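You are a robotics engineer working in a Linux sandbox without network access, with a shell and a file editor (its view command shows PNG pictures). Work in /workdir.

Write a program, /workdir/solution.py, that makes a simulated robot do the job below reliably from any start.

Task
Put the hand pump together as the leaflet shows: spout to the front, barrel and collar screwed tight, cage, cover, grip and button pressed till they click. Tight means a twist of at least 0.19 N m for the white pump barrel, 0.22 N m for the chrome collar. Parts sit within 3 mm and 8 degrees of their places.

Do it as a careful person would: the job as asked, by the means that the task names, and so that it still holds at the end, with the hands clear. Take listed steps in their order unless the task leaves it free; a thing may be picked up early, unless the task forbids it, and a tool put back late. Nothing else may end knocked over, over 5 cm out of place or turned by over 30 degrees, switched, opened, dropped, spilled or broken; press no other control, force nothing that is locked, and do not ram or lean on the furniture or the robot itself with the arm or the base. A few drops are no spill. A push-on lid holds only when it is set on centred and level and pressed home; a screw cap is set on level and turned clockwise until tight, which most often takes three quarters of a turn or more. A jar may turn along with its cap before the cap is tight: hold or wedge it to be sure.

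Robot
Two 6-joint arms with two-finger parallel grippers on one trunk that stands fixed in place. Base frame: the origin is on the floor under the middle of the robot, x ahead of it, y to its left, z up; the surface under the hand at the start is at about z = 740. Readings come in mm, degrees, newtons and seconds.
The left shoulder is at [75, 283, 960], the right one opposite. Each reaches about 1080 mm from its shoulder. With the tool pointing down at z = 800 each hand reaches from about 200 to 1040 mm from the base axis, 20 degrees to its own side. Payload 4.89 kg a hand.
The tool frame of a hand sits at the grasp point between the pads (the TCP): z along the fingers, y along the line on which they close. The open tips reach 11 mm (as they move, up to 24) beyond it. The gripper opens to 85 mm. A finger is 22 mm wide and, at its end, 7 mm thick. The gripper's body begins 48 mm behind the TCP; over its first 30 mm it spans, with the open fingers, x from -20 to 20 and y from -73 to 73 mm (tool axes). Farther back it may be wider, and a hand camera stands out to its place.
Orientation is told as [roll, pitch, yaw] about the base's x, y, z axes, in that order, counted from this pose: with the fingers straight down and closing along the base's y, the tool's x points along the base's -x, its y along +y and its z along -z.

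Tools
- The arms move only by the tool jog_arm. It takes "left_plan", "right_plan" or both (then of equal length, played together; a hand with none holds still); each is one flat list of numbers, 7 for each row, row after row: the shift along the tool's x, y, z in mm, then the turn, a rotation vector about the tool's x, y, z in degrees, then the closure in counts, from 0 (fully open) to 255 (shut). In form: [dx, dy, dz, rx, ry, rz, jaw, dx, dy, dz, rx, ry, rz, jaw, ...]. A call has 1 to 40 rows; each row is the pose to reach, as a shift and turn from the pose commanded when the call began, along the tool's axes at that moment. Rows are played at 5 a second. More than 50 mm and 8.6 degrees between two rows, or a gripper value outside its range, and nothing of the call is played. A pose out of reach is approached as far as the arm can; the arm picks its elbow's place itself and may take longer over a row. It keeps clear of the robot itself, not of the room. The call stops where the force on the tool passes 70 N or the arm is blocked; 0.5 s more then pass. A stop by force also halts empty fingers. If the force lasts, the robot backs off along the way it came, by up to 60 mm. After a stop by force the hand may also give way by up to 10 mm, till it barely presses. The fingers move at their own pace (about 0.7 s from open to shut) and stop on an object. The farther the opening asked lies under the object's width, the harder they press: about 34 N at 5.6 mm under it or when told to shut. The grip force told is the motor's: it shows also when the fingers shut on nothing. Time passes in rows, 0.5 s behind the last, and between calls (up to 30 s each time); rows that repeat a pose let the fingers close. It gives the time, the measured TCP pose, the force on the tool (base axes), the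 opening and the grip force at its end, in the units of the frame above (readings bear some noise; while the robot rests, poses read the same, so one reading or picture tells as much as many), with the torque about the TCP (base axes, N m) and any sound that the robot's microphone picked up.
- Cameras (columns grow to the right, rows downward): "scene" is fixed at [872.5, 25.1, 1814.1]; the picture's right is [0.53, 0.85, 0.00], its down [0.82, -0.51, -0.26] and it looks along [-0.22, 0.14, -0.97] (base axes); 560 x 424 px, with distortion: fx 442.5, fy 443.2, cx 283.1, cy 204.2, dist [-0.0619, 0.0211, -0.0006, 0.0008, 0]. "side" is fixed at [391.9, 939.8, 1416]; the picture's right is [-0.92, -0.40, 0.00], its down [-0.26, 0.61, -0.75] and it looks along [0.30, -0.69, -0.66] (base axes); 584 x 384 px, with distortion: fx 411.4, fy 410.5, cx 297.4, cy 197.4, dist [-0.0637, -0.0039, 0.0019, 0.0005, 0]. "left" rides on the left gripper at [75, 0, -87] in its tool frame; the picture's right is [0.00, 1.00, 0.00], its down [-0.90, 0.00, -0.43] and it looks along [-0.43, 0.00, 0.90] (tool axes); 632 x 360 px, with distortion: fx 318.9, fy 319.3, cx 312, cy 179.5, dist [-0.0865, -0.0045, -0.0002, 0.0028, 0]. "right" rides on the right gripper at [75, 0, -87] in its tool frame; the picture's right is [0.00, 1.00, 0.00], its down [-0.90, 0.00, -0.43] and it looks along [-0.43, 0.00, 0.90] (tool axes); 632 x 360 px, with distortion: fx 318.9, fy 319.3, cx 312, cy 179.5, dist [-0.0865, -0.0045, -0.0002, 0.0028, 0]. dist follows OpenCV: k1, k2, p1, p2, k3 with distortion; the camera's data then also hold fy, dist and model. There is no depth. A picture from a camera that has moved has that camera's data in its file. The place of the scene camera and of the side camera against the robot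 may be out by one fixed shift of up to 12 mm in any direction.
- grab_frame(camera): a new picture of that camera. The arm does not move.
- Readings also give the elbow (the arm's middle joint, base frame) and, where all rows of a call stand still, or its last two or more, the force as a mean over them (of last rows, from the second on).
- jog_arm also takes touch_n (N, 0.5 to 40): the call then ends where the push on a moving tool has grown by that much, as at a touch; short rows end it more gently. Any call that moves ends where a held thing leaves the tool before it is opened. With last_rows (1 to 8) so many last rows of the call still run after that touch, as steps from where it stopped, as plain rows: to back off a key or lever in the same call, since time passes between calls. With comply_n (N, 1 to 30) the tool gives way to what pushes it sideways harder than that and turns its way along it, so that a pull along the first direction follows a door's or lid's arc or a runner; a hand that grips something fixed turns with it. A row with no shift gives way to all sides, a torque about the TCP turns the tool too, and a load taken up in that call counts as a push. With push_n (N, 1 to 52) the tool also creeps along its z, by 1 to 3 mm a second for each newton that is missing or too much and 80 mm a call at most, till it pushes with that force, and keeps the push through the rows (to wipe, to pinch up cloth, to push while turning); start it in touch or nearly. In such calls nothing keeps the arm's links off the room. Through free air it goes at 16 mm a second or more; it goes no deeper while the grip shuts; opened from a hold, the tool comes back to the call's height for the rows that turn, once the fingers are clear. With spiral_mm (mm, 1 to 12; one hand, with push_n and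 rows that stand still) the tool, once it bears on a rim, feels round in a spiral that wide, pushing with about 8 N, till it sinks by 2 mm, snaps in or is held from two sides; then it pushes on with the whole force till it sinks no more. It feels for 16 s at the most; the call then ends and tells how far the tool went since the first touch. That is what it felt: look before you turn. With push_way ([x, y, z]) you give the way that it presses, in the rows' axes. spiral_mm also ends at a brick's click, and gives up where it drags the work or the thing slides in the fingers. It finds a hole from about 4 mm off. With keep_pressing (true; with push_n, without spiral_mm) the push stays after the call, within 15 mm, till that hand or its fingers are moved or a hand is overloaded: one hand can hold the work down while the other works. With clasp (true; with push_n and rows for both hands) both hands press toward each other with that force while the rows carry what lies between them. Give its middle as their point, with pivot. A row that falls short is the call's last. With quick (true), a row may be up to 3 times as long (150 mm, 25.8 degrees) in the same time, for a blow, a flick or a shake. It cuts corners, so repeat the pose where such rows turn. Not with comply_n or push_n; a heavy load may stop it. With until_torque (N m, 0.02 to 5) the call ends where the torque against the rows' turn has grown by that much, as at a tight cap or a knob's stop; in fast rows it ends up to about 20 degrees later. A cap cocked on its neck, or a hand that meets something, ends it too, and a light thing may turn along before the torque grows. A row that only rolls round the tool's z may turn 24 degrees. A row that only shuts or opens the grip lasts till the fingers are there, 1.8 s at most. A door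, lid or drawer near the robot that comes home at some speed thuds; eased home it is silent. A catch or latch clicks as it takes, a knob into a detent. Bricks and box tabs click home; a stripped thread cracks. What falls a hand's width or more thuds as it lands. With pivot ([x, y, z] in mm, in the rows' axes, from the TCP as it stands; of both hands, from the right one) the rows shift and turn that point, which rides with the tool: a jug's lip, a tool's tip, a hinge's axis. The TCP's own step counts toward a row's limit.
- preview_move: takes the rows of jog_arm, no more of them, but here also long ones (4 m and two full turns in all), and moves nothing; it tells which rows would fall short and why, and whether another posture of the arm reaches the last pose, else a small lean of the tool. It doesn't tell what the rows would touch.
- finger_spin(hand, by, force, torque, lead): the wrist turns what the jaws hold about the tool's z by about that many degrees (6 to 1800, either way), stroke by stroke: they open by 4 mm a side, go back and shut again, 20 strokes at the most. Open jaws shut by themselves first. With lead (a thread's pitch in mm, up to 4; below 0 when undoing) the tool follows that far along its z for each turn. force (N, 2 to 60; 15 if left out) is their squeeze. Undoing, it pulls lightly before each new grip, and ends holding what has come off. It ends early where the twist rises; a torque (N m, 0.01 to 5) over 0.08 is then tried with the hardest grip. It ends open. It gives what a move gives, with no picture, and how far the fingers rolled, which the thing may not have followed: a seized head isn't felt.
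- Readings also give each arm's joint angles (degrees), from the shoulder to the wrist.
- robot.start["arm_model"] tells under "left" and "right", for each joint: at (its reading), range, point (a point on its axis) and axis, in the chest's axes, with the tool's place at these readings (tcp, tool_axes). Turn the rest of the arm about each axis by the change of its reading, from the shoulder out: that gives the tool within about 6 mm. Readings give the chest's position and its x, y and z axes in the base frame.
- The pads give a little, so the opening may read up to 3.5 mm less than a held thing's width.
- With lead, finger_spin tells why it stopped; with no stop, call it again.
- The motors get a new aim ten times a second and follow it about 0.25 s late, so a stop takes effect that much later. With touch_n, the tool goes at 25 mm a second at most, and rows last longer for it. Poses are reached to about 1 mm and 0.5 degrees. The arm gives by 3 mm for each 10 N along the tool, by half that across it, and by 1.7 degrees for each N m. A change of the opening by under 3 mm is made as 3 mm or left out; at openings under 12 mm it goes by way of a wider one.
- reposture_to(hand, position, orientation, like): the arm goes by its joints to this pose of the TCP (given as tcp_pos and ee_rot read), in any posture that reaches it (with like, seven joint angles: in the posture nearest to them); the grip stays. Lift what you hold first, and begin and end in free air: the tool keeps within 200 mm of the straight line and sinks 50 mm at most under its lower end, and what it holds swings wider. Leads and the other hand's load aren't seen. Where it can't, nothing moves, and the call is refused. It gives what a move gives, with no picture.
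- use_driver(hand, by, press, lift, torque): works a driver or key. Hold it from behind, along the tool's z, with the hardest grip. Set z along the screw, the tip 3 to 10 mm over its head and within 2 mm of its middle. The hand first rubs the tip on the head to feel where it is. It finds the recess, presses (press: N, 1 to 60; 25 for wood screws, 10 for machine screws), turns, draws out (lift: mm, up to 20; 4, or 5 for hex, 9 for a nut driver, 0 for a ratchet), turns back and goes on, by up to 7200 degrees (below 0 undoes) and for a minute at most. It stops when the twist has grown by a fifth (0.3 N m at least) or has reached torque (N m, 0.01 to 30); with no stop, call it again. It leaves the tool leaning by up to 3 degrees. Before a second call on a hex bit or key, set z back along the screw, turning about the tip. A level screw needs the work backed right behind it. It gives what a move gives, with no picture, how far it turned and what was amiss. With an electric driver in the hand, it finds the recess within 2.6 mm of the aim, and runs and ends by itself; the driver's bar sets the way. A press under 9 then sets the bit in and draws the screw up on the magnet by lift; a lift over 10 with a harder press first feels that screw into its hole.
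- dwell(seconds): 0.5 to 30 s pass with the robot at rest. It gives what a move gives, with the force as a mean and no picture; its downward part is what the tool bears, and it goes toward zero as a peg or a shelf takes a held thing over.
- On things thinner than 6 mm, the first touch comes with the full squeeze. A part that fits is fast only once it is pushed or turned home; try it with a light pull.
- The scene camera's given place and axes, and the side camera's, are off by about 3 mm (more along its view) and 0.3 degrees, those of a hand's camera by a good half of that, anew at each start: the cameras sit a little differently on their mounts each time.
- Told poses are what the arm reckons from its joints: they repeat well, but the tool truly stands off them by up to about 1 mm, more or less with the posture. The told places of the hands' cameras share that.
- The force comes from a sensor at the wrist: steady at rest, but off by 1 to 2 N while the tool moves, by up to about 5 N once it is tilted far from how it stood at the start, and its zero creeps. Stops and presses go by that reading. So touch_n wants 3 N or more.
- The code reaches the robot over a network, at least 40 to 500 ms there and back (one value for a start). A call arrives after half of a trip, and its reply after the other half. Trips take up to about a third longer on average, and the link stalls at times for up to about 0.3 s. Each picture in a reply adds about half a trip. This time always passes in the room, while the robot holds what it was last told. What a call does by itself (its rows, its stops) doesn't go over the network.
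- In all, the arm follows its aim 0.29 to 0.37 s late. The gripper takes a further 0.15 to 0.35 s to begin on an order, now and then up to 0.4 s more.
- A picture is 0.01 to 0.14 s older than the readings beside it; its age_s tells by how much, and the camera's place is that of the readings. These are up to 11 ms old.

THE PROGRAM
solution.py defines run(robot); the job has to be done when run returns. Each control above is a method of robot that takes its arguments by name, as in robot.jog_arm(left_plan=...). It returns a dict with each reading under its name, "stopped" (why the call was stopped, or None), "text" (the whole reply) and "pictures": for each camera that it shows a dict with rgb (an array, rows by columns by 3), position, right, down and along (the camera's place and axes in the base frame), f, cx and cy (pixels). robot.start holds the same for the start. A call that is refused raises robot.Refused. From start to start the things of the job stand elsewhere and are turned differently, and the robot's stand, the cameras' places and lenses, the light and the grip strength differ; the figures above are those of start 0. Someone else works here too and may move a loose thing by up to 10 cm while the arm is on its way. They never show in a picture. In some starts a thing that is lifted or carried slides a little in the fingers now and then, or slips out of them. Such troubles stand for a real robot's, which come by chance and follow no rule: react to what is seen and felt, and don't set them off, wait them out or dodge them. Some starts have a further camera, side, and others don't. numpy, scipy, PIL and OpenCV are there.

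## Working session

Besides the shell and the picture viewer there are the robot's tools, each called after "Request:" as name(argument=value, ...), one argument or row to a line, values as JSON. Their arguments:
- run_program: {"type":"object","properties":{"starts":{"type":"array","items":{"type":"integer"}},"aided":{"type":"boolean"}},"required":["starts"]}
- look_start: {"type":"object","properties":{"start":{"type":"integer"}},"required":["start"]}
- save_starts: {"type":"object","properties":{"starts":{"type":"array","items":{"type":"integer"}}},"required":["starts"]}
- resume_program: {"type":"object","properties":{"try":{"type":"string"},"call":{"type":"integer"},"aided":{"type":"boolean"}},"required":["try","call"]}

Start 0 reads:
t: 0.0
left_tcp_pos: [651.4, 350.9, 1045.1]
left_ee_rot: [0.1, 0.0, -0.1]
left_contact_force: [0.0, 0.0, 0.0]
left_ft_torque: [0.0, 0.0, 0.0]
left_grip_width: 85.3
left_grasp_force: 0.1
left_joint angles: [-6.3, 13.3, 0.0, 89.5, 102.8, 90.1, -6.4]
left_elbow: [158.0, 424.1, 1373.9]
right_tcp_pos: [615.8, -229.6, 1097.4]
right_ee_rot: [0.0, 0.0, 0.0]
right_contact_force: [0.0, 0.0, 0.0]
right_ft_torque: [0.0, 0.0, 0.0]
right_grip_width: 85.3
right_grasp_force: 0.1
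right_joint angles: [5.7, 11.1, 0.0, 84.5, 95.5, 90.0, 5.7]
right_elbow: [139.9, -404.9, 1377.2]
chest position: [-0.2, 0.1, 960.1]
chest axes: [[1.0, 0.0, 0.0], [0.0, 1.0, 0.0], [0.0, 0.0, 1.0]]
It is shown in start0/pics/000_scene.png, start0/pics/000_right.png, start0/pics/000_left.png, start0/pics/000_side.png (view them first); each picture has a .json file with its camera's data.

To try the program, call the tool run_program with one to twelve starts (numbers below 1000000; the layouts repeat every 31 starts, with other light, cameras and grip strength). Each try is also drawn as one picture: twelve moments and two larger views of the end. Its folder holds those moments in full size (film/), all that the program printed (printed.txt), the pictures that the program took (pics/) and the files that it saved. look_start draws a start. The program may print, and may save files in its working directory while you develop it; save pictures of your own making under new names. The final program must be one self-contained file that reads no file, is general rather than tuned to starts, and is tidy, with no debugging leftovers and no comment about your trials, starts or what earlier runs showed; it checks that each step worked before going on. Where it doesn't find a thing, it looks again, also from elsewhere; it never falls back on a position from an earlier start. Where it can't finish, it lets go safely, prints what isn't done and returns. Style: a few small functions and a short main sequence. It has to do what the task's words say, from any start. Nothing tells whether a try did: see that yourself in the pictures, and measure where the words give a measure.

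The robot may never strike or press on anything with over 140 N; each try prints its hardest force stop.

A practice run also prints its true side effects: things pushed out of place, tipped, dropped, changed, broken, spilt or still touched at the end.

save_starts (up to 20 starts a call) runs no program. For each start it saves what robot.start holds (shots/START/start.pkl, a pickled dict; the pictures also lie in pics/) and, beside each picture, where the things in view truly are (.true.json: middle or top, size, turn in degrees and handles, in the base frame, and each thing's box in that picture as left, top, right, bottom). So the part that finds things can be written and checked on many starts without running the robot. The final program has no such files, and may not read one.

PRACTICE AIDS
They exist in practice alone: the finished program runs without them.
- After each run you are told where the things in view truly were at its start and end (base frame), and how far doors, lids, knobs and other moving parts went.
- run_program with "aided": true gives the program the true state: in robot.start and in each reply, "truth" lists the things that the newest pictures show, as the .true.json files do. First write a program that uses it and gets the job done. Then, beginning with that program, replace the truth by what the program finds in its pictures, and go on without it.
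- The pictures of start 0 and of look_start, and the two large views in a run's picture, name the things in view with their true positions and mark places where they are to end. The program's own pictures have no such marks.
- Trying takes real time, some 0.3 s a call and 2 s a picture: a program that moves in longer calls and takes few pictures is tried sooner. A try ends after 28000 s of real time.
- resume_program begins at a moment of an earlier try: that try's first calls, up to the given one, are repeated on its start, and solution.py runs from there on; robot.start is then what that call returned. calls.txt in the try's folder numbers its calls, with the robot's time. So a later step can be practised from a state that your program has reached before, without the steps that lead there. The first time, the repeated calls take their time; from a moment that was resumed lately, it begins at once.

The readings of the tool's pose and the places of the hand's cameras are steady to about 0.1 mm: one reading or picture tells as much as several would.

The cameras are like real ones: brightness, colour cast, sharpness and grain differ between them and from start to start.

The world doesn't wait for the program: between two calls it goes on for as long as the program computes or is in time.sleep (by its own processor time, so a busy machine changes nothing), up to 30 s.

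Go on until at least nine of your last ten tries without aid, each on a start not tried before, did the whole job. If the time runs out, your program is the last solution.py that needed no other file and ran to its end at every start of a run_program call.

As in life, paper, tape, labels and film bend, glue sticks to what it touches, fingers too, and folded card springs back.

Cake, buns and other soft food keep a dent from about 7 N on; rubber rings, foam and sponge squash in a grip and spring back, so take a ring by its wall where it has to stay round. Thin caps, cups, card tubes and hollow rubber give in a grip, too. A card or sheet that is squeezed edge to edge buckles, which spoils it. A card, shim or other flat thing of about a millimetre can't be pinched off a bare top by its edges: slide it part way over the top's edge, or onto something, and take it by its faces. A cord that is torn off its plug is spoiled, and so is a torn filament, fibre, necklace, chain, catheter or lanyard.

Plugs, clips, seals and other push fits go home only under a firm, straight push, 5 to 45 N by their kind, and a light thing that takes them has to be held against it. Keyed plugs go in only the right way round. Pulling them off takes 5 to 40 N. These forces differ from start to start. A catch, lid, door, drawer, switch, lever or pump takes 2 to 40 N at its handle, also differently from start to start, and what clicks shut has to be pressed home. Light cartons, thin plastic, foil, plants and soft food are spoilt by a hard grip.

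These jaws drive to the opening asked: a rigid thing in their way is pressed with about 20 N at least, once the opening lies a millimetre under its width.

```bash
cd /workdir; ls -laR . | head -60; cat start0/pics/*.json; nproc; free -g; python3 -c "import cv2, scipy, numpy; print(cv2.__version__, scipy.__version__, numpy.__version__)"; pip list 2>/dev/null
```

```text
.:
total 16
drwxr-xr-x  4 agent agent 4096 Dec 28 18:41 .
drwxr-xr-x 22 root  root  4096 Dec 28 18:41 ..
drwxr-xr-x  2 agent agent 4096 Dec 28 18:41 pics
drwxr-xr-x  3 agent agent 4096 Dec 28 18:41 start0

./pics:
total 8
drwxr-xr-x 2 agent agent 4096 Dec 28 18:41 .
drwxr-xr-x 4 agent agent 4096 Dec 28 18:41 ..

./start0:
total 12
drwxr-xr-x 3 agent agent 4096 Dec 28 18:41 .
drwxr-xr-x 4 agent agent 4096 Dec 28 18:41 ..
drwxr-xr-x 2 agent agent 4096 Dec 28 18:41 pics

./start0/pics:
total 1356
drwxr-xr-x 2 agent agent   4096 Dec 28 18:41 .
drwxr-xr-x 3 agent agent   4096 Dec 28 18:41 ..
-rw-r--r-- 1 agent agent    273 Jan  1  1970 000_left.json
-rw-r--r-- 1 agent agent 320526 Jan  1  1970 000_left.png
-rw-r--r-- 1 agent agent    275 Jan  1  1970 000_right.json
-rw-r--r-- 1 agent agent 295024 Jan  1  1970 000_right.png
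-rw-r--r-- 1 agent agent    273 Jan  1  1970 000_scene.json
-rw-r--r-- 1 agent agent 349744 Jan  1  1970 000_scene.png
-rw-r--r-- 1 agent agent    274 Jan  1  1970 000_side.json
-rw-r--r-- 1 agent agent 388389 Jan  1  1970 000_side.png
{"position": [576.7, 352.0, 1132.5], "right": [0.0031, 1.0, 0.0016], "down": [0.9027, -0.0035, 0.4303], "along": [0.4303, 0.0002, -0.9027], "f": 318.9, "cx": 312.0, "cy": 179.5, "fy": 319.3, "dist": [-0.0865, -0.0045, -0.0002, 0.0028, 0], "model": "radial", "age_s": 0.026}{"position": [541.7, -228.6, 1185.2], "right": [0.0014, 1.0, 0.0006], "down": [0.9027, -0.0015, 0.4303], "along": [0.4303, -0.0001, -0.9027], "f": 318.9, "cx": 312.0, "cy": 179.5, "fy": 319.3, "dist": [-0.0865, -0.0045, -0.0002, 0.0028, 0], "model": "radial", "age_s": 0.024}{"position": [872.5, 25.1, 1814.1], "right": [0.5267, 0.8501, 0.0], "down": [0.8214, -0.5089, -0.2574], "along": [-0.2188, 0.1355, -0.9663], "f": 442.5, "cx": 283.1, "cy": 204.2, "fy": 443.2, "dist": [-0.0619, 0.0211, -0.0006, 0.0008, 0], "model": "radial", "age_s": 0.084}{"position": [391.9, 939.8, 1416.0], "right": [-0.9185, -0.3955, 0.0], "down": [-0.2625, 0.6096, -0.748], "along": [0.2958, -0.687, -0.6637], "f": 411.4, "cx": 297.4, "cy": 197.4, "fy": 410.5, "dist": [-0.0637, -0.0039, 0.0019, 0.0005, 0], "model": "radial", "age_s": 0.072}2
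               total        used        free      shared  buff/cache   available
Mem:               3           0           3           0           0           3
Swap:              0           0           0
4.12.0 1.16.1 2.3.5
```

View /workdir/start0/pics/000_scene.png

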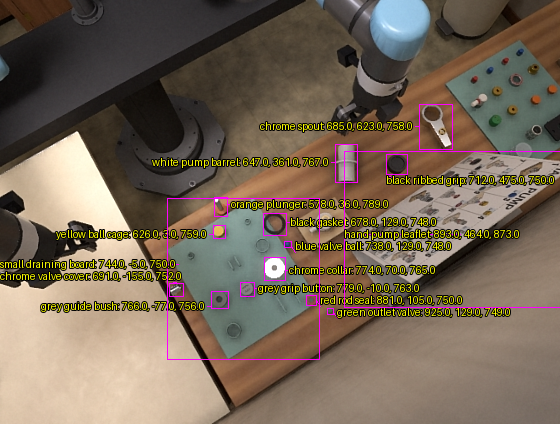

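View /workdir/start0/pics/000_right.png

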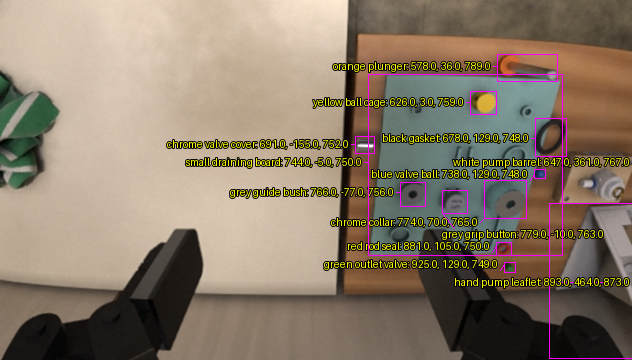

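View /workdir/start0/pics/000_left.png

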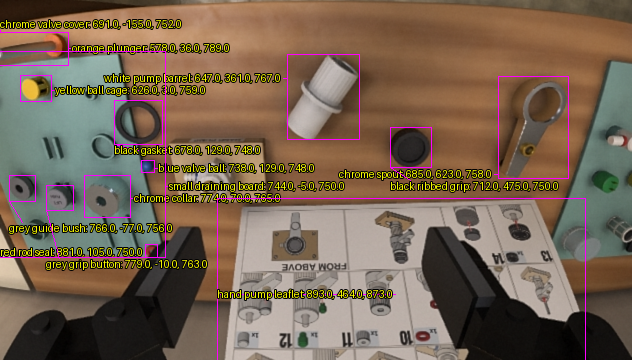

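View /workdir/start0/pics/000_side.png

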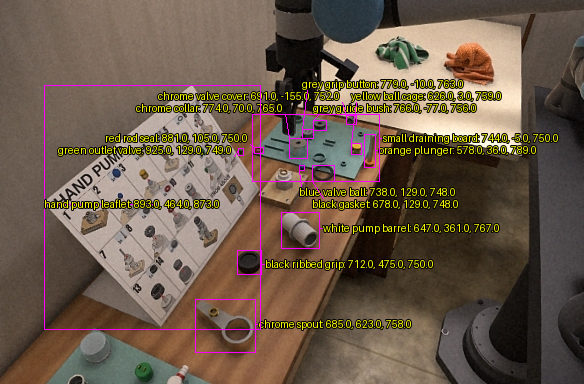

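Request:
save_starts(
  starts=[0,1,2,3,4,5,6,7,8,9,10,11,12,13,14,15],
)

```text
shots/0: start.pkl, pics/000_scene.true.json, pics/000_right.true.json, pics/000_left.true.json, pics/000_side.true.json
shots/1: start.pkl, pics/000_scene.true.json, pics/000_right.true.json, pics/000_left.true.json, pics/000_side.true.json
shots/2: start.pkl, pics/000_scene.true.json, pics/000_right.true.json, pics/000_left.true.json, pics/000_side.true.json
shots/3: start.pkl, pics/000_scene.true.json, pics/000_right.true.json, pics/000_left.true.json, pics/000_side.true.json
shots/4: start.pkl, pics/000_scene.true.json, pics/000_right.true.json, pics/000_left.true.json, pics/000_side.true.json
shots/5: start.pkl, pics/000_scene.true.json, pics/000_right.true.json, pics/000_left.true.json, pics/000_side.true.json
shots/6: start.pkl, pics/000_scene.true.json, pics/000_right.true.json, pics/000_left.true.json, pics/000_side.true.json
shots/7: start.pkl, pics/000_scene.true.json, pics/000_right.true.json, pics/000_left.true.json, pics/000_side.true.json
shots/8: start.pkl, pics/000_scene.true.json, pics/000_right.true.json, pics/000_left.true.json, pics/000_side.true.json
shots/9: start.pkl, pics/000_scene.true.json, pics/000_right.true.json, pics/000_left.true.json, pics/000_side.true.json
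shots/10: start.pkl, pics/000_scene.true.json, pics/000_right.true.json, pics/000_left.true.json, pics/000_side.true.json
shots/11: start.pkl, pics/000_scene.true.json, pics/000_right.true.json, pics/000_left.true.json, pics/000_side.true.json
shots/12: start.pkl, pics/000_scene.true.json, pics/000_right.true.json, pics/000_left.true.json, pics/000_side.true.json
shots/13: start.pkl, pics/000_scene.true.json, pics/000_right.true.json, pics/000_left.true.json, pics/000_side.true.json
shots/14: start.pkl, pics/000_scene.true.json, pics/000_right.true.json, pics/000_left.true.json, pics/000_side.true.json
shots/15: start.pkl, pics/000_scene.true.json, pics/000_right.true.json, pics/000_left.true.json, pics/000_side.true.json
```

Request:
save_starts(
  starts=[16,17,18,19,20,21,22,23,24,25,26,27,28,29,30],
)

```text
shots/16: start.pkl, pics/000_scene.true.json, pics/000_right.true.json, pics/000_left.true.json, pics/000_side.true.json
shots/17: start.pkl, pics/000_scene.true.json, pics/000_right.true.json, pics/000_left.true.json, pics/000_side.true.json
shots/18: start.pkl, pics/000_scene.true.json, pics/000_right.true.json, pics/000_left.true.json, pics/000_side.true.json
shots/19: start.pkl, pics/000_scene.true.json, pics/000_right.true.json, pics/000_left.true.json, pics/000_side.true.json
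shots/20: start.pkl, pics/000_scene.true.json, pics/000_right.true.json, pics/000_left.true.json, pics/000_side.true.json
shots/21: start.pkl, pics/000_scene.true.json, pics/000_right.true.json, pics/000_left.true.json, pics/000_side.true.json
shots/22: start.pkl, pics/000_scene.true.json, pics/000_right.true.json, pics/000_left.true.json, pics/000_side.true.json
shots/23: start.pkl, pics/000_scene.true.json, pics/000_right.true.json, pics/000_left.true.json, pics/000_side.true.json
shots/24: start.pkl, pics/000_scene.true.json, pics/000_right.true.json, pics/000_left.true.json, pics/000_side.true.json
shots/25: start.pkl, pics/000_scene.true.json, pics/000_right.true.json, pics/000_left.true.json, pics/000_side.true.json
shots/26: start.pkl, pics/000_scene.true.json, pics/000_right.true.json, pics/000_left.true.json, pics/000_side.true.json
shots/27: start.pkl, pics/000_scene.true.json, pics/000_right.true.json, pics/000_left.true.json, pics/000_side.true.json
shots/28: start.pkl, pics/000_scene.true.json, pics/000_right.true.json, pics/000_left.true.json, pics/000_side.true.json
shots/29: start.pkl, pics/000_scene.true.json, pics/000_right.true.json, pics/000_left.true.json, pics/000_side.true.json
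shots/30: start.pkl, pics/000_scene.true.json, pics/000_right.true.json, pics/000_left.true.json, pics/000_side.true.json
```

```bash
cd /workdir; ls shots/0 shots/0/pics; cat shots/0/pics/000_scene.true.json; echo; python3 -c "
import pickle
s=pickle.load(open('shots/0/start.pkl','rb'))
for k,v in s.items():
    if k=='pictures':
        for c,p in v.items(): print(c,{a:(b if a!='rgb' else b.shape) for a,b in p.items()})
    else: print(k,':',v)
"
```

```text
shots/0:
pics
start.pkl

shots/0/pics:
000_left.json
000_left.png
000_left.true.json
000_right.json
000_right.png
000_right.true.json
000_scene.json
000_scene.png
000_scene.true.json
000_side.json
000_side.png
000_side.true.json
{"time_s": 0.0, "things": [{"name": "blue valve ball", "centre": [738.0, 129.0, 748.0], "size": [16.0, 16.0, 16.0], "yaw": 131.0, "tilt": 169, "foot_top_z": [738.0, 758.0], "box": [284, 241, 291, 247]}, {"name": "black gasket", "centre": [678.0, 129.0, 748.0], "size": [56.0, 56.0, 4.0], "yaw": -75.0, "tilt": 13, "foot_top_z": [738.0, 758.0], "box": [263, 213, 286, 235]}, {"name": "chrome spout", "centre": [685.0, 623.0, 758.0], "size": [56.0, 125.0, 36.0], "yaw": 79.0, "tilt": 0, "foot_top_z": [740.0, 776.0], "box": [419, 104, 452, 149]}, {"name": "green outlet valve", "centre": [925.0, 129.0, 749.0], "size": [13.0, 13.0, 18.0], "yaw": 128.0, "tilt": 0, "foot_top_z": [740.0, 758.0], "box": [327, 308, 333, 314]}, {"name": "orange plunger", "centre": [578.0, 36.0, 789.0], "size": [27.0, 27.0, 98.0], "yaw": -95.0, "tilt": 0, "foot_top_z": [740.0, 838.0], "box": [214, 197, 227, 216]}, {"name": "grey guide bush", "centre": [766.0, -77.0, 756.0], "size": [37.0, 37.0, 16.0], "yaw": -173.0, "tilt": 0, "foot_top_z": [748.0, 764.0], "box": [211, 291, 228, 308]}, {"name": "red rod seal", "centre": [881.0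, 105.0, 750.0], "size": [25.0, 25.0, 5.0], "yaw": 71.0, "tilt": 0, "foot_top_z": [748.0, 753.0], "box": [306, 295, 316, 305]}, {"name": "yellow ball cage", "centre": [626.0, 3.0, 759.0], "size": [26.0, 26.0, 22.0], "yaw": 95.0, "tilt": 0, "foot_top_z": [748.0, 770.0], "box": [213, 225, 225, 238]}, {"name": "white pump barrel", "centre": [647.0, 361.0, 767.0], "size": [54.0, 54.0, 90.0], "yaw": -32.0, "tilt": 99, "foot_top_z": [733.0, 800.0], "box": [335, 144, 357, 182]}, {"name": "chrome valve cover", "centre": [691.0, -155.0, 752.0], "size": [24.0, 24.0, 23.0], "yaw": -5.0, "tilt": 89, "foot_top_z": [737.0, 767.0], "box": [169, 283, 183, 296]}, {"name": "chrome collar", "centre": [774.0, 70.0, 765.0], "size": [48.0, 48.0, 34.0], "yaw": -90.0, "tilt": 0, "foot_top_z": [748.0, 782.0], "box": [264, 257, 285, 280]}, {"name": "black ribbed grip", "centre": [712.0, 475.0, 750.0], "size": [47.0, 47.0, 20.0], "yaw": 137.0, "tilt": 0, "foot_top_z": [740.0, 760.0], "box": [386, 154, 407, 174]}, {"name": "grey grip button", "centre": [779.0, -10.0, 763.0], "size": [32.0, 32.0, 14.0], "yaw": -90.0, "tilt": 0, "foot_top_z": [756.0, 770.0], "box": [240, 282, 254, 296]}, {"name": "hand pump leaflet", "centre": [893.0, 464.0, 873.0], "size": [420.0, 193.0, 265.0], "yaw": -89.0, "tilt": 0, "foot_top_z": [740.0, 1005.0], "box": [344, 151, 577, 307]}, {"name": "small draining board", "centre": [744.0, -5.0, 750.0], "size": [250.0, 300.0, 20.0], "yaw": -90.0, "tilt": 0, "foot_top_z": [740.0, 760.0], "box": [167, 198, 319, 359]}]}
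stopped : None
text : t: 0.0
left_tcp_pos: [651.4, 350.9, 1045.1]
left_ee_rot: [0.1, 0.0, -0.1]
left_contact_force: [0.0, 0.0, 0.0]
left_ft_torque: [0.0, 0.0, 0.0]
left_grip_width: 85.3
left_grasp_force: 0.1
left_joint angles: [-6.3, 13.3, 0.0, 89.5, 102.8, 90.1, -6.4]
left_elbow: [158.0, 424.1, 1373.9]
right_tcp_pos: [615.8, -229.6, 1097.4]
right_ee_rot: [0.0, 0.0, 0.0]
right_contact_force: [0.0, 0.0, 0.0]
right_ft_torque: [0.0, 0.0, 0.0]
right_grip_width: 85.3
right_grasp_force: 0.1
right_joint angles: [5.7, 11.1, 0.0, 84.5, 95.5, 90.0, 5.7]
right_elbow: [139.9, -404.9, 1377.2]
chest position: [-0.2, 0.1, 960.1]
chest axes: [[1.0, 0.0, 0.0], [0.0, 1.0, 0.0], [0.0, 0.0, 1.0]]
t : 0.0
left_tcp_pos : [651.4, 350.9, 1045.1]
left_ee_rot : [0.1, 0.0, -0.1]
left_contact_force : [0.0, 0.0, 0.0]
left_ft_torque : [0.0, 0.0, 0.0]
left_grip_width : 85.3
left_grasp_force : 0.1
left_joint angles : [-6.3, 13.3, 0.0, 89.5, 102.8, 90.1, -6.4]
left_elbow : [158.0, 424.1, 1373.9]
right_tcp_pos : [615.8, -229.6, 1097.4]
right_ee_rot : [0.0, 0.0, 0.0]
right_contact_force : [0.0, 0.0, 0.0]
right_ft_torque : [0.0, 0.0, 0.0]
right_grip_width : 85.3
right_grasp_force : 0.1
right_joint angles : [5.7, 11.1, 0.0, 84.5, 95.5, 90.0, 5.7]
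right_elbow : [139.9, -404.9, 1377.2]
chest position : [-0.2, 0.1, 960.1]
chest axes : [[1.0, 0.0, 0.0], [0.0, 1.0, 0.0], [0.0, 0.0, 1.0]]
scene {'position': array([ 872.5,   25.1, 1814.1]), 'right': array([0.5267, 0.8501, 0.    ]), 'down': array([ 0.8214, -0.5089, -0.2574]), 'along': array([-0.2188,  0.1355, -0.9663]), 'f': 442.5, 'cx': 283.1, 'cy': 204.2, 'fy': 443.2, 'dist': array([-0.0619,  0.0211, -0.0006,  0.0008,  0.    ]), 'model': 'radial', 'age_s': 0.084, 'rgb': (424, 560, 3)}
right {'position': array([ 541.7, -228.6, 1185.2]), 'right': array([1.4e-03, 1.0e+00, 6.0e-04]), 'down': array([ 0.9027, -0.0015,  0.4303]), 'along': array([ 4.303e-01, -1.000e-04, -9.027e-01]), 'f': 318.9, 'cx': 312.0, 'cy': 179.5, 'fy': 319.3, 'dist': array([-0.0865, -0.0045, -0.0002,  0.0028,  0.    ]), 'model': 'radial', 'age_s': 0.024, 'rgb': (360, 632, 3)}
left {'position': array([ 576.7,  352. , 1132.5]), 'right': array([0.0031, 1.    , 0.0016]), 'down': array([ 0.9027, -0.0035,  0.4303]), 'along': array([ 4.303e-01,  2.000e-04, -9.027e-01]), 'f': 318.9, 'cx': 312.0, 'cy': 179.5, 'fy': 319.3, 'dist': array([-0.0865, -0.0045, -0.0002,  0.0028,  0.    ]), 'model': 'radial', 'age_s': 0.026, 'rgb': (360, 632, 3)}
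side {'position': array([ 391.9,  939.8, 1416. ]), 'right': array([-0.9185, -0.3955,  0.    ]), 'down': array([-0.2625,  0.6096, -0.748 ]), 'along': array([ 0.2958, -0.687 , -0.6637]), 'f': 411.4, 'cx': 297.4, 'cy': 197.4, 'fy': 410.5, 'dist': array([-0.0637, -0.0039,  0.0019,  0.0005,  0.    ]), 'model': 'radial', 'age_s': 0.072, 'rgb': (384, 584, 3)}
arm_model : {'left': {'at': [-6.32, 13.29, 0.0, 89.48, 102.8, 90.06, -6.42], 'range': [[-170.0, 170.0], [-95.0, 112.0], [0.0, 0.0], [2.0, 164.0], [-66.0, 273.0], [-170.0, 170.0], [-175.0, 175.0]], 'point': [[60.0, 420.0, 0.0], [75.2, 282.8, 0.0], [75.2, 282.8, 0.0], [157.9, 423.8, 413.6], [537.8, 465.9, 327.0], [551.8, 339.7, 327.0], [651.3, 350.8, 227.1]], 'axis': [[0.0, 0.0, -1.0], [-0.1101, 0.9939, 0.0], [0.0, 0.0, 0.0], [-0.1101, 0.9939, 0.0], [0.1101, -0.9939, 0.0], [0.9939, 0.1101, 0.0006], [-0.0004, -0.0011, 1.0]], 'slides': [False, False, False, False, False, False, False], 'tcp': [651.3, 350.9, 85.0], 'tool_axes': [[-1.0, 0.0018, -0.0004], [0.0018, 1.0, 0.0011], [0.0004, 0.0011, -1.0]]}, 'right': {'at': [5.72, 11.05, 0.0, 84.47, 95.53, 90.0, 5.72], 'range': [[-170.0, 170.0], [-95.0, 112.0], [0.0, 0.0], [2.0, 164.0], [-66.0, 273.0], [-170.0, 170.0], [-175.0, 175.0]], 'point': [[60.0, -420.0, 0.0], [46.2, -282.7, 0.0], [46.2, -282.7, 0.0], [140.4, -404.9, 417.1], [528.6, -366.0, 379.4], [516.0, -239.7, 379.4], [615.5, -229.7, 279.4]], 'axis': [[0.0, 0.0, 1.0], [-0.0997, 0.995, 0.0], [0.0, 0.0, 0.0], [-0.0997, 0.995, 0.0], [0.0997, -0.995, 0.0], [-0.995, -0.0997, -0.0002], [0.0002, 0.0, -1.0]], 'slides': [False, False, False, False, False, False, False], 'tcp': [615.5, -229.7, 137.4], 'tool_axes': [[-1.0, 0.0, -0.0002], [0.0, 1.0, 0.0], [0.0002, 0.0, -1.0]]}}
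```

```bash
cd /workdir; python3 -c "
from PIL import Image
import os
for k in range(0,2):
    W=Image.new('RGB',(560*4,424*4))
    for i in range(16):
        s=k*16+i
        if s>30: break
        W.paste(Image.open(f'shots/{s}/pics/000_scene.png').resize((560,424)),((i%4)*560,(i//4)*424))
    W.save(f'pics/scenes{k}.png')
"
python3 - <<'E'
import json,pickle
for s in range(31):
    st=pickle.load(open(f'/workdir/shots/{s}/start.pkl','rb'))
    print(s, list(st['pictures']), st['left_tcp_pos'], st['right_tcp_pos'], st['pictures']['scene']['position'], st['pictures']['scene']['rgb'].shape, st['pictures']['left']['rgb'].shape, st['pictures']['left']['f'], st['chest position'])
E
```

```text
0 ['scene', 'right', 'left', 'side'] [651.4, 350.9, 1045.1] [615.8, -229.6, 1097.4] [ 872.5   25.1 1814.1] (424, 560, 3) (360, 632, 3) 318.9 [-0.2, 0.1, 960.1]
1 ['scene', 'right', 'left', 'side'] [525.2, 195.9, 1103.9] [519.3, -211.2, 1101.1] [ 819.   156.2 1834.2] (424, 560, 3) (360, 632, 3) 318.9 [-0.1, -0.0, 960.0]
2 ['scene', 'right', 'left', 'side'] [528.4, 188.1, 1004.3] [673.9, -400.5, 1018.7] [ 379.1  -32.2 1815.5] (424, 560, 3) (360, 632, 3) 318.9 [0.0, 0.1, 960.1]
3 ['scene', 'right', 'left', 'side'] [603.3, 296.8, 1110.3] [675.9, -286.7, 1047.7] [ 431.9  -85.4 1788.8] (424, 560, 3) (360, 632, 3) 318.9 [-0.1, 0.1, 960.0]
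4 ['scene', 'right', 'left', 'side'] [637.0, 338.8, 1103.7] [613.4, -225.2, 1049.0] [ 574.9  -82.1 1789.4] (424, 560, 3) (360, 632, 3) 318.9 [-0.1, -0.1, 959.9]
5 ['scene', 'right', 'left', 'side'] [512.9, 226.4, 1102.9] [515.5, -219.2, 1042.5] [ 650.2 -151.6 1795. ] (424, 560, 3) (360, 632, 3) 318.9 [0.1, -0.1, 960.0]
6 ['scene', 'right', 'left', 'side'] [641.3, 279.6, 1095.5] [515.1, -220.9, 1064.8] [ 715.3 -111.7 1807.2] (424, 560, 3) (360, 632, 3) 318.9 [-0.1, -0.0, 959.9]
7 ['scene', 'right', 'left', 'side'] [587.3, 111.6, 1029.1] [562.4, -302.3, 1018.7] [ 711.5 -225.3 1743. ] (424, 560, 3) (360, 632, 3) 318.9 [-0.0, -0.0, 960.0]
8 ['scene', 'right', 'left', 'side'] [538.7, 351.9, 1053.2] [545.4, -126.4, 1077.1] [ 760.   122.4 1807.8] (424, 560, 3) (360, 632, 3) 318.9 [0.0, -0.0, 960.0]
9 ['scene', 'right', 'left', 'side'] [529.8, 183.0, 1053.2] [588.1, -209.4, 1013.1] [ 404.8  262.6 1839. ] (424, 560, 3) (360, 632, 3) 318.9 [-0.1, -0.0, 960.1]
10 ['scene', 'right', 'left', 'side'] [538.6, 155.9, 1088.3] [656.0, -365.6, 1025.2] [ 696.7   86.6 1829.6] (424, 560, 3) (360, 632, 3) 318.9 [-0.0, -0.0, 960.0]
11 ['scene', 'right', 'left', 'side'] [628.0, 227.0, 1099.1] [631.2, -332.7, 1021.6] [ 832.   -30.5 1816.8] (424, 560, 3) (360, 632, 3) 318.9 [0.1, 0.0, 959.8]
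12 ['scene', 'right', 'left', 'side'] [608.3, 255.3, 1102.1] [607.0, -351.5, 1012.6] [ 646.   162.  1850.8] (424, 560, 3) (360, 632, 3) 318.9 [-0.1, -0.3, 960.1]
13 ['scene', 'right', 'left', 'side'] [566.8, 243.3, 1024.1] [518.1, -213.8, 1050.6] [ 355.    25.4 1805.3] (424, 560, 3) (360, 632, 3) 318.9 [-0.1, -0.1, 959.8]
14 ['scene', 'right', 'left', 'side'] [491.3, 269.4, 1095.5] [533.0, -173.3, 1038.6] [ 406.6  290.7 1787. ] (424, 560, 3) (360, 632, 3) 318.9 [-0.1, -0.1, 959.9]
15 ['scene', 'right', 'left', 'side'] [548.0, 116.6, 1076.4] [657.2, -368.6, 1008.1] [ 530.9  -58.1 1839.2] (424, 560, 3) (360, 632, 3) 318.9 [0.2, 0.0, 960.0]
16 ['scene', 'right', 'left', 'side'] [529.5, 183.9, 1047.5] [641.2, -261.3, 1008.8] [ 519.3  156.6 1822.7] (424, 560, 3) (360, 632, 3) 318.9 [-0.2, -0.0, 960.0]
17 ['scene', 'right', 'left', 'side'] [562.0, 189.4, 1007.8] [542.0, -282.0, 1020.3] [ 851.3  270.5 1837.3] (424, 560, 3) (360, 632, 3) 318.9 [-0.0, 0.0, 960.1]
18 ['scene', 'right', 'left', 'side'] [685.6, 282.8, 1054.0] [521.7, -205.0, 1082.5] [ 401.1  -27.8 1760.9] (424, 560, 3) (360, 632, 3) 318.9 [-0.1, 0.1, 960.0]
19 ['scene', 'right', 'left', 'side'] [565.6, 271.0, 1100.0] [594.9, -206.5, 1037.7] [ 612.9   84.2 1807.3] (424, 560, 3) (360, 632, 3) 318.9 [-0.1, 0.0, 960.0]
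20 ['scene', 'right', 'left', 'side'] [669.4, 340.4, 1092.0] [539.7, -151.9, 1057.3] [ 475.1  -51.2 1758.7] (424, 560, 3) (360, 632, 3) 318.9 [0.0, 0.1, 960.0]
21 ['scene', 'right', 'left', 'side'] [616.1, 467.9, 1069.6] [541.8, -144.6, 1055.8] [ 726.   184.6 1804.4] (424, 560, 3) (360, 632, 3) 318.9 [-0.0, -0.0, 960.1]
22 ['scene', 'right', 'left', 'side'] [530.2, 183.0, 1100.4] [505.0, -242.9, 1099.0] [ 583.7 -108.7 1791.7] (424, 560, 3) (360, 632, 3) 318.9 [-0.0, 0.1, 960.1]
23 ['scene', 'right', 'left', 'side'] [619.8, 301.3, 1089.5] [533.9, -170.1, 1105.6] [ 831.6  201.1 1826.8] (424, 560, 3) (360, 632, 3) 318.9 [-0.1, 0.1, 960.2]
24 ['scene', 'right', 'left', 'side'] [638.4, 271.3, 1008.0] [529.9, -183.6, 1035.5] [ 806.5  152.  1865.1] (424, 560, 3) (360, 632, 3) 318.9 [-0.0, -0.0, 960.1]
25 ['scene', 'right', 'left', 'side'] [551.1, 103.8, 1009.4] [585.7, -397.1, 1017.0] [ 833.5   68.2 1831.4] (424, 560, 3) (360, 632, 3) 318.9 [-0.0, -0.1, 960.0]
26 ['scene', 'right', 'left', 'side'] [508.4, 335.1, 1107.7] [542.5, -141.0, 1042.7] [ 777.8  294.  1830.6] (424, 560, 3) (360, 632, 3) 318.9 [-0.2, 0.1, 960.0]
27 ['scene', 'right', 'left', 'side'] [633.0, 230.6, 1060.7] [546.9, -246.5, 1105.7] [7.7630e+02 1.2000e+00 1.8037e+03] (424, 560, 3) (360, 632, 3) 318.9 [-0.0, 0.1, 959.8]
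28 ['scene', 'right', 'left', 'side'] [651.5, 425.9, 1008.5] [683.5, -268.5, 1027.0] [ 896.2  281.9 1855.2] (424, 560, 3) (360, 632, 3) 318.9 [0.1, 0.2, 959.9]
29 ['scene', 'right', 'left', 'side'] [567.3, 284.6, 1087.8] [698.0, -390.5, 1023.6] [ 526.3  330.  1808.1] (424, 560, 3) (360, 632, 3) 318.9 [-0.1, -0.0, 960.1]
30 ['scene', 'right', 'left', 'side'] [538.6, 155.0, 1105.0] [630.5, -338.3, 1100.3] [ 505.5   66.2 1849.6] (424, 560, 3) (360, 632, 3) 318.9 [0.1, -0.0, 960.0]
```

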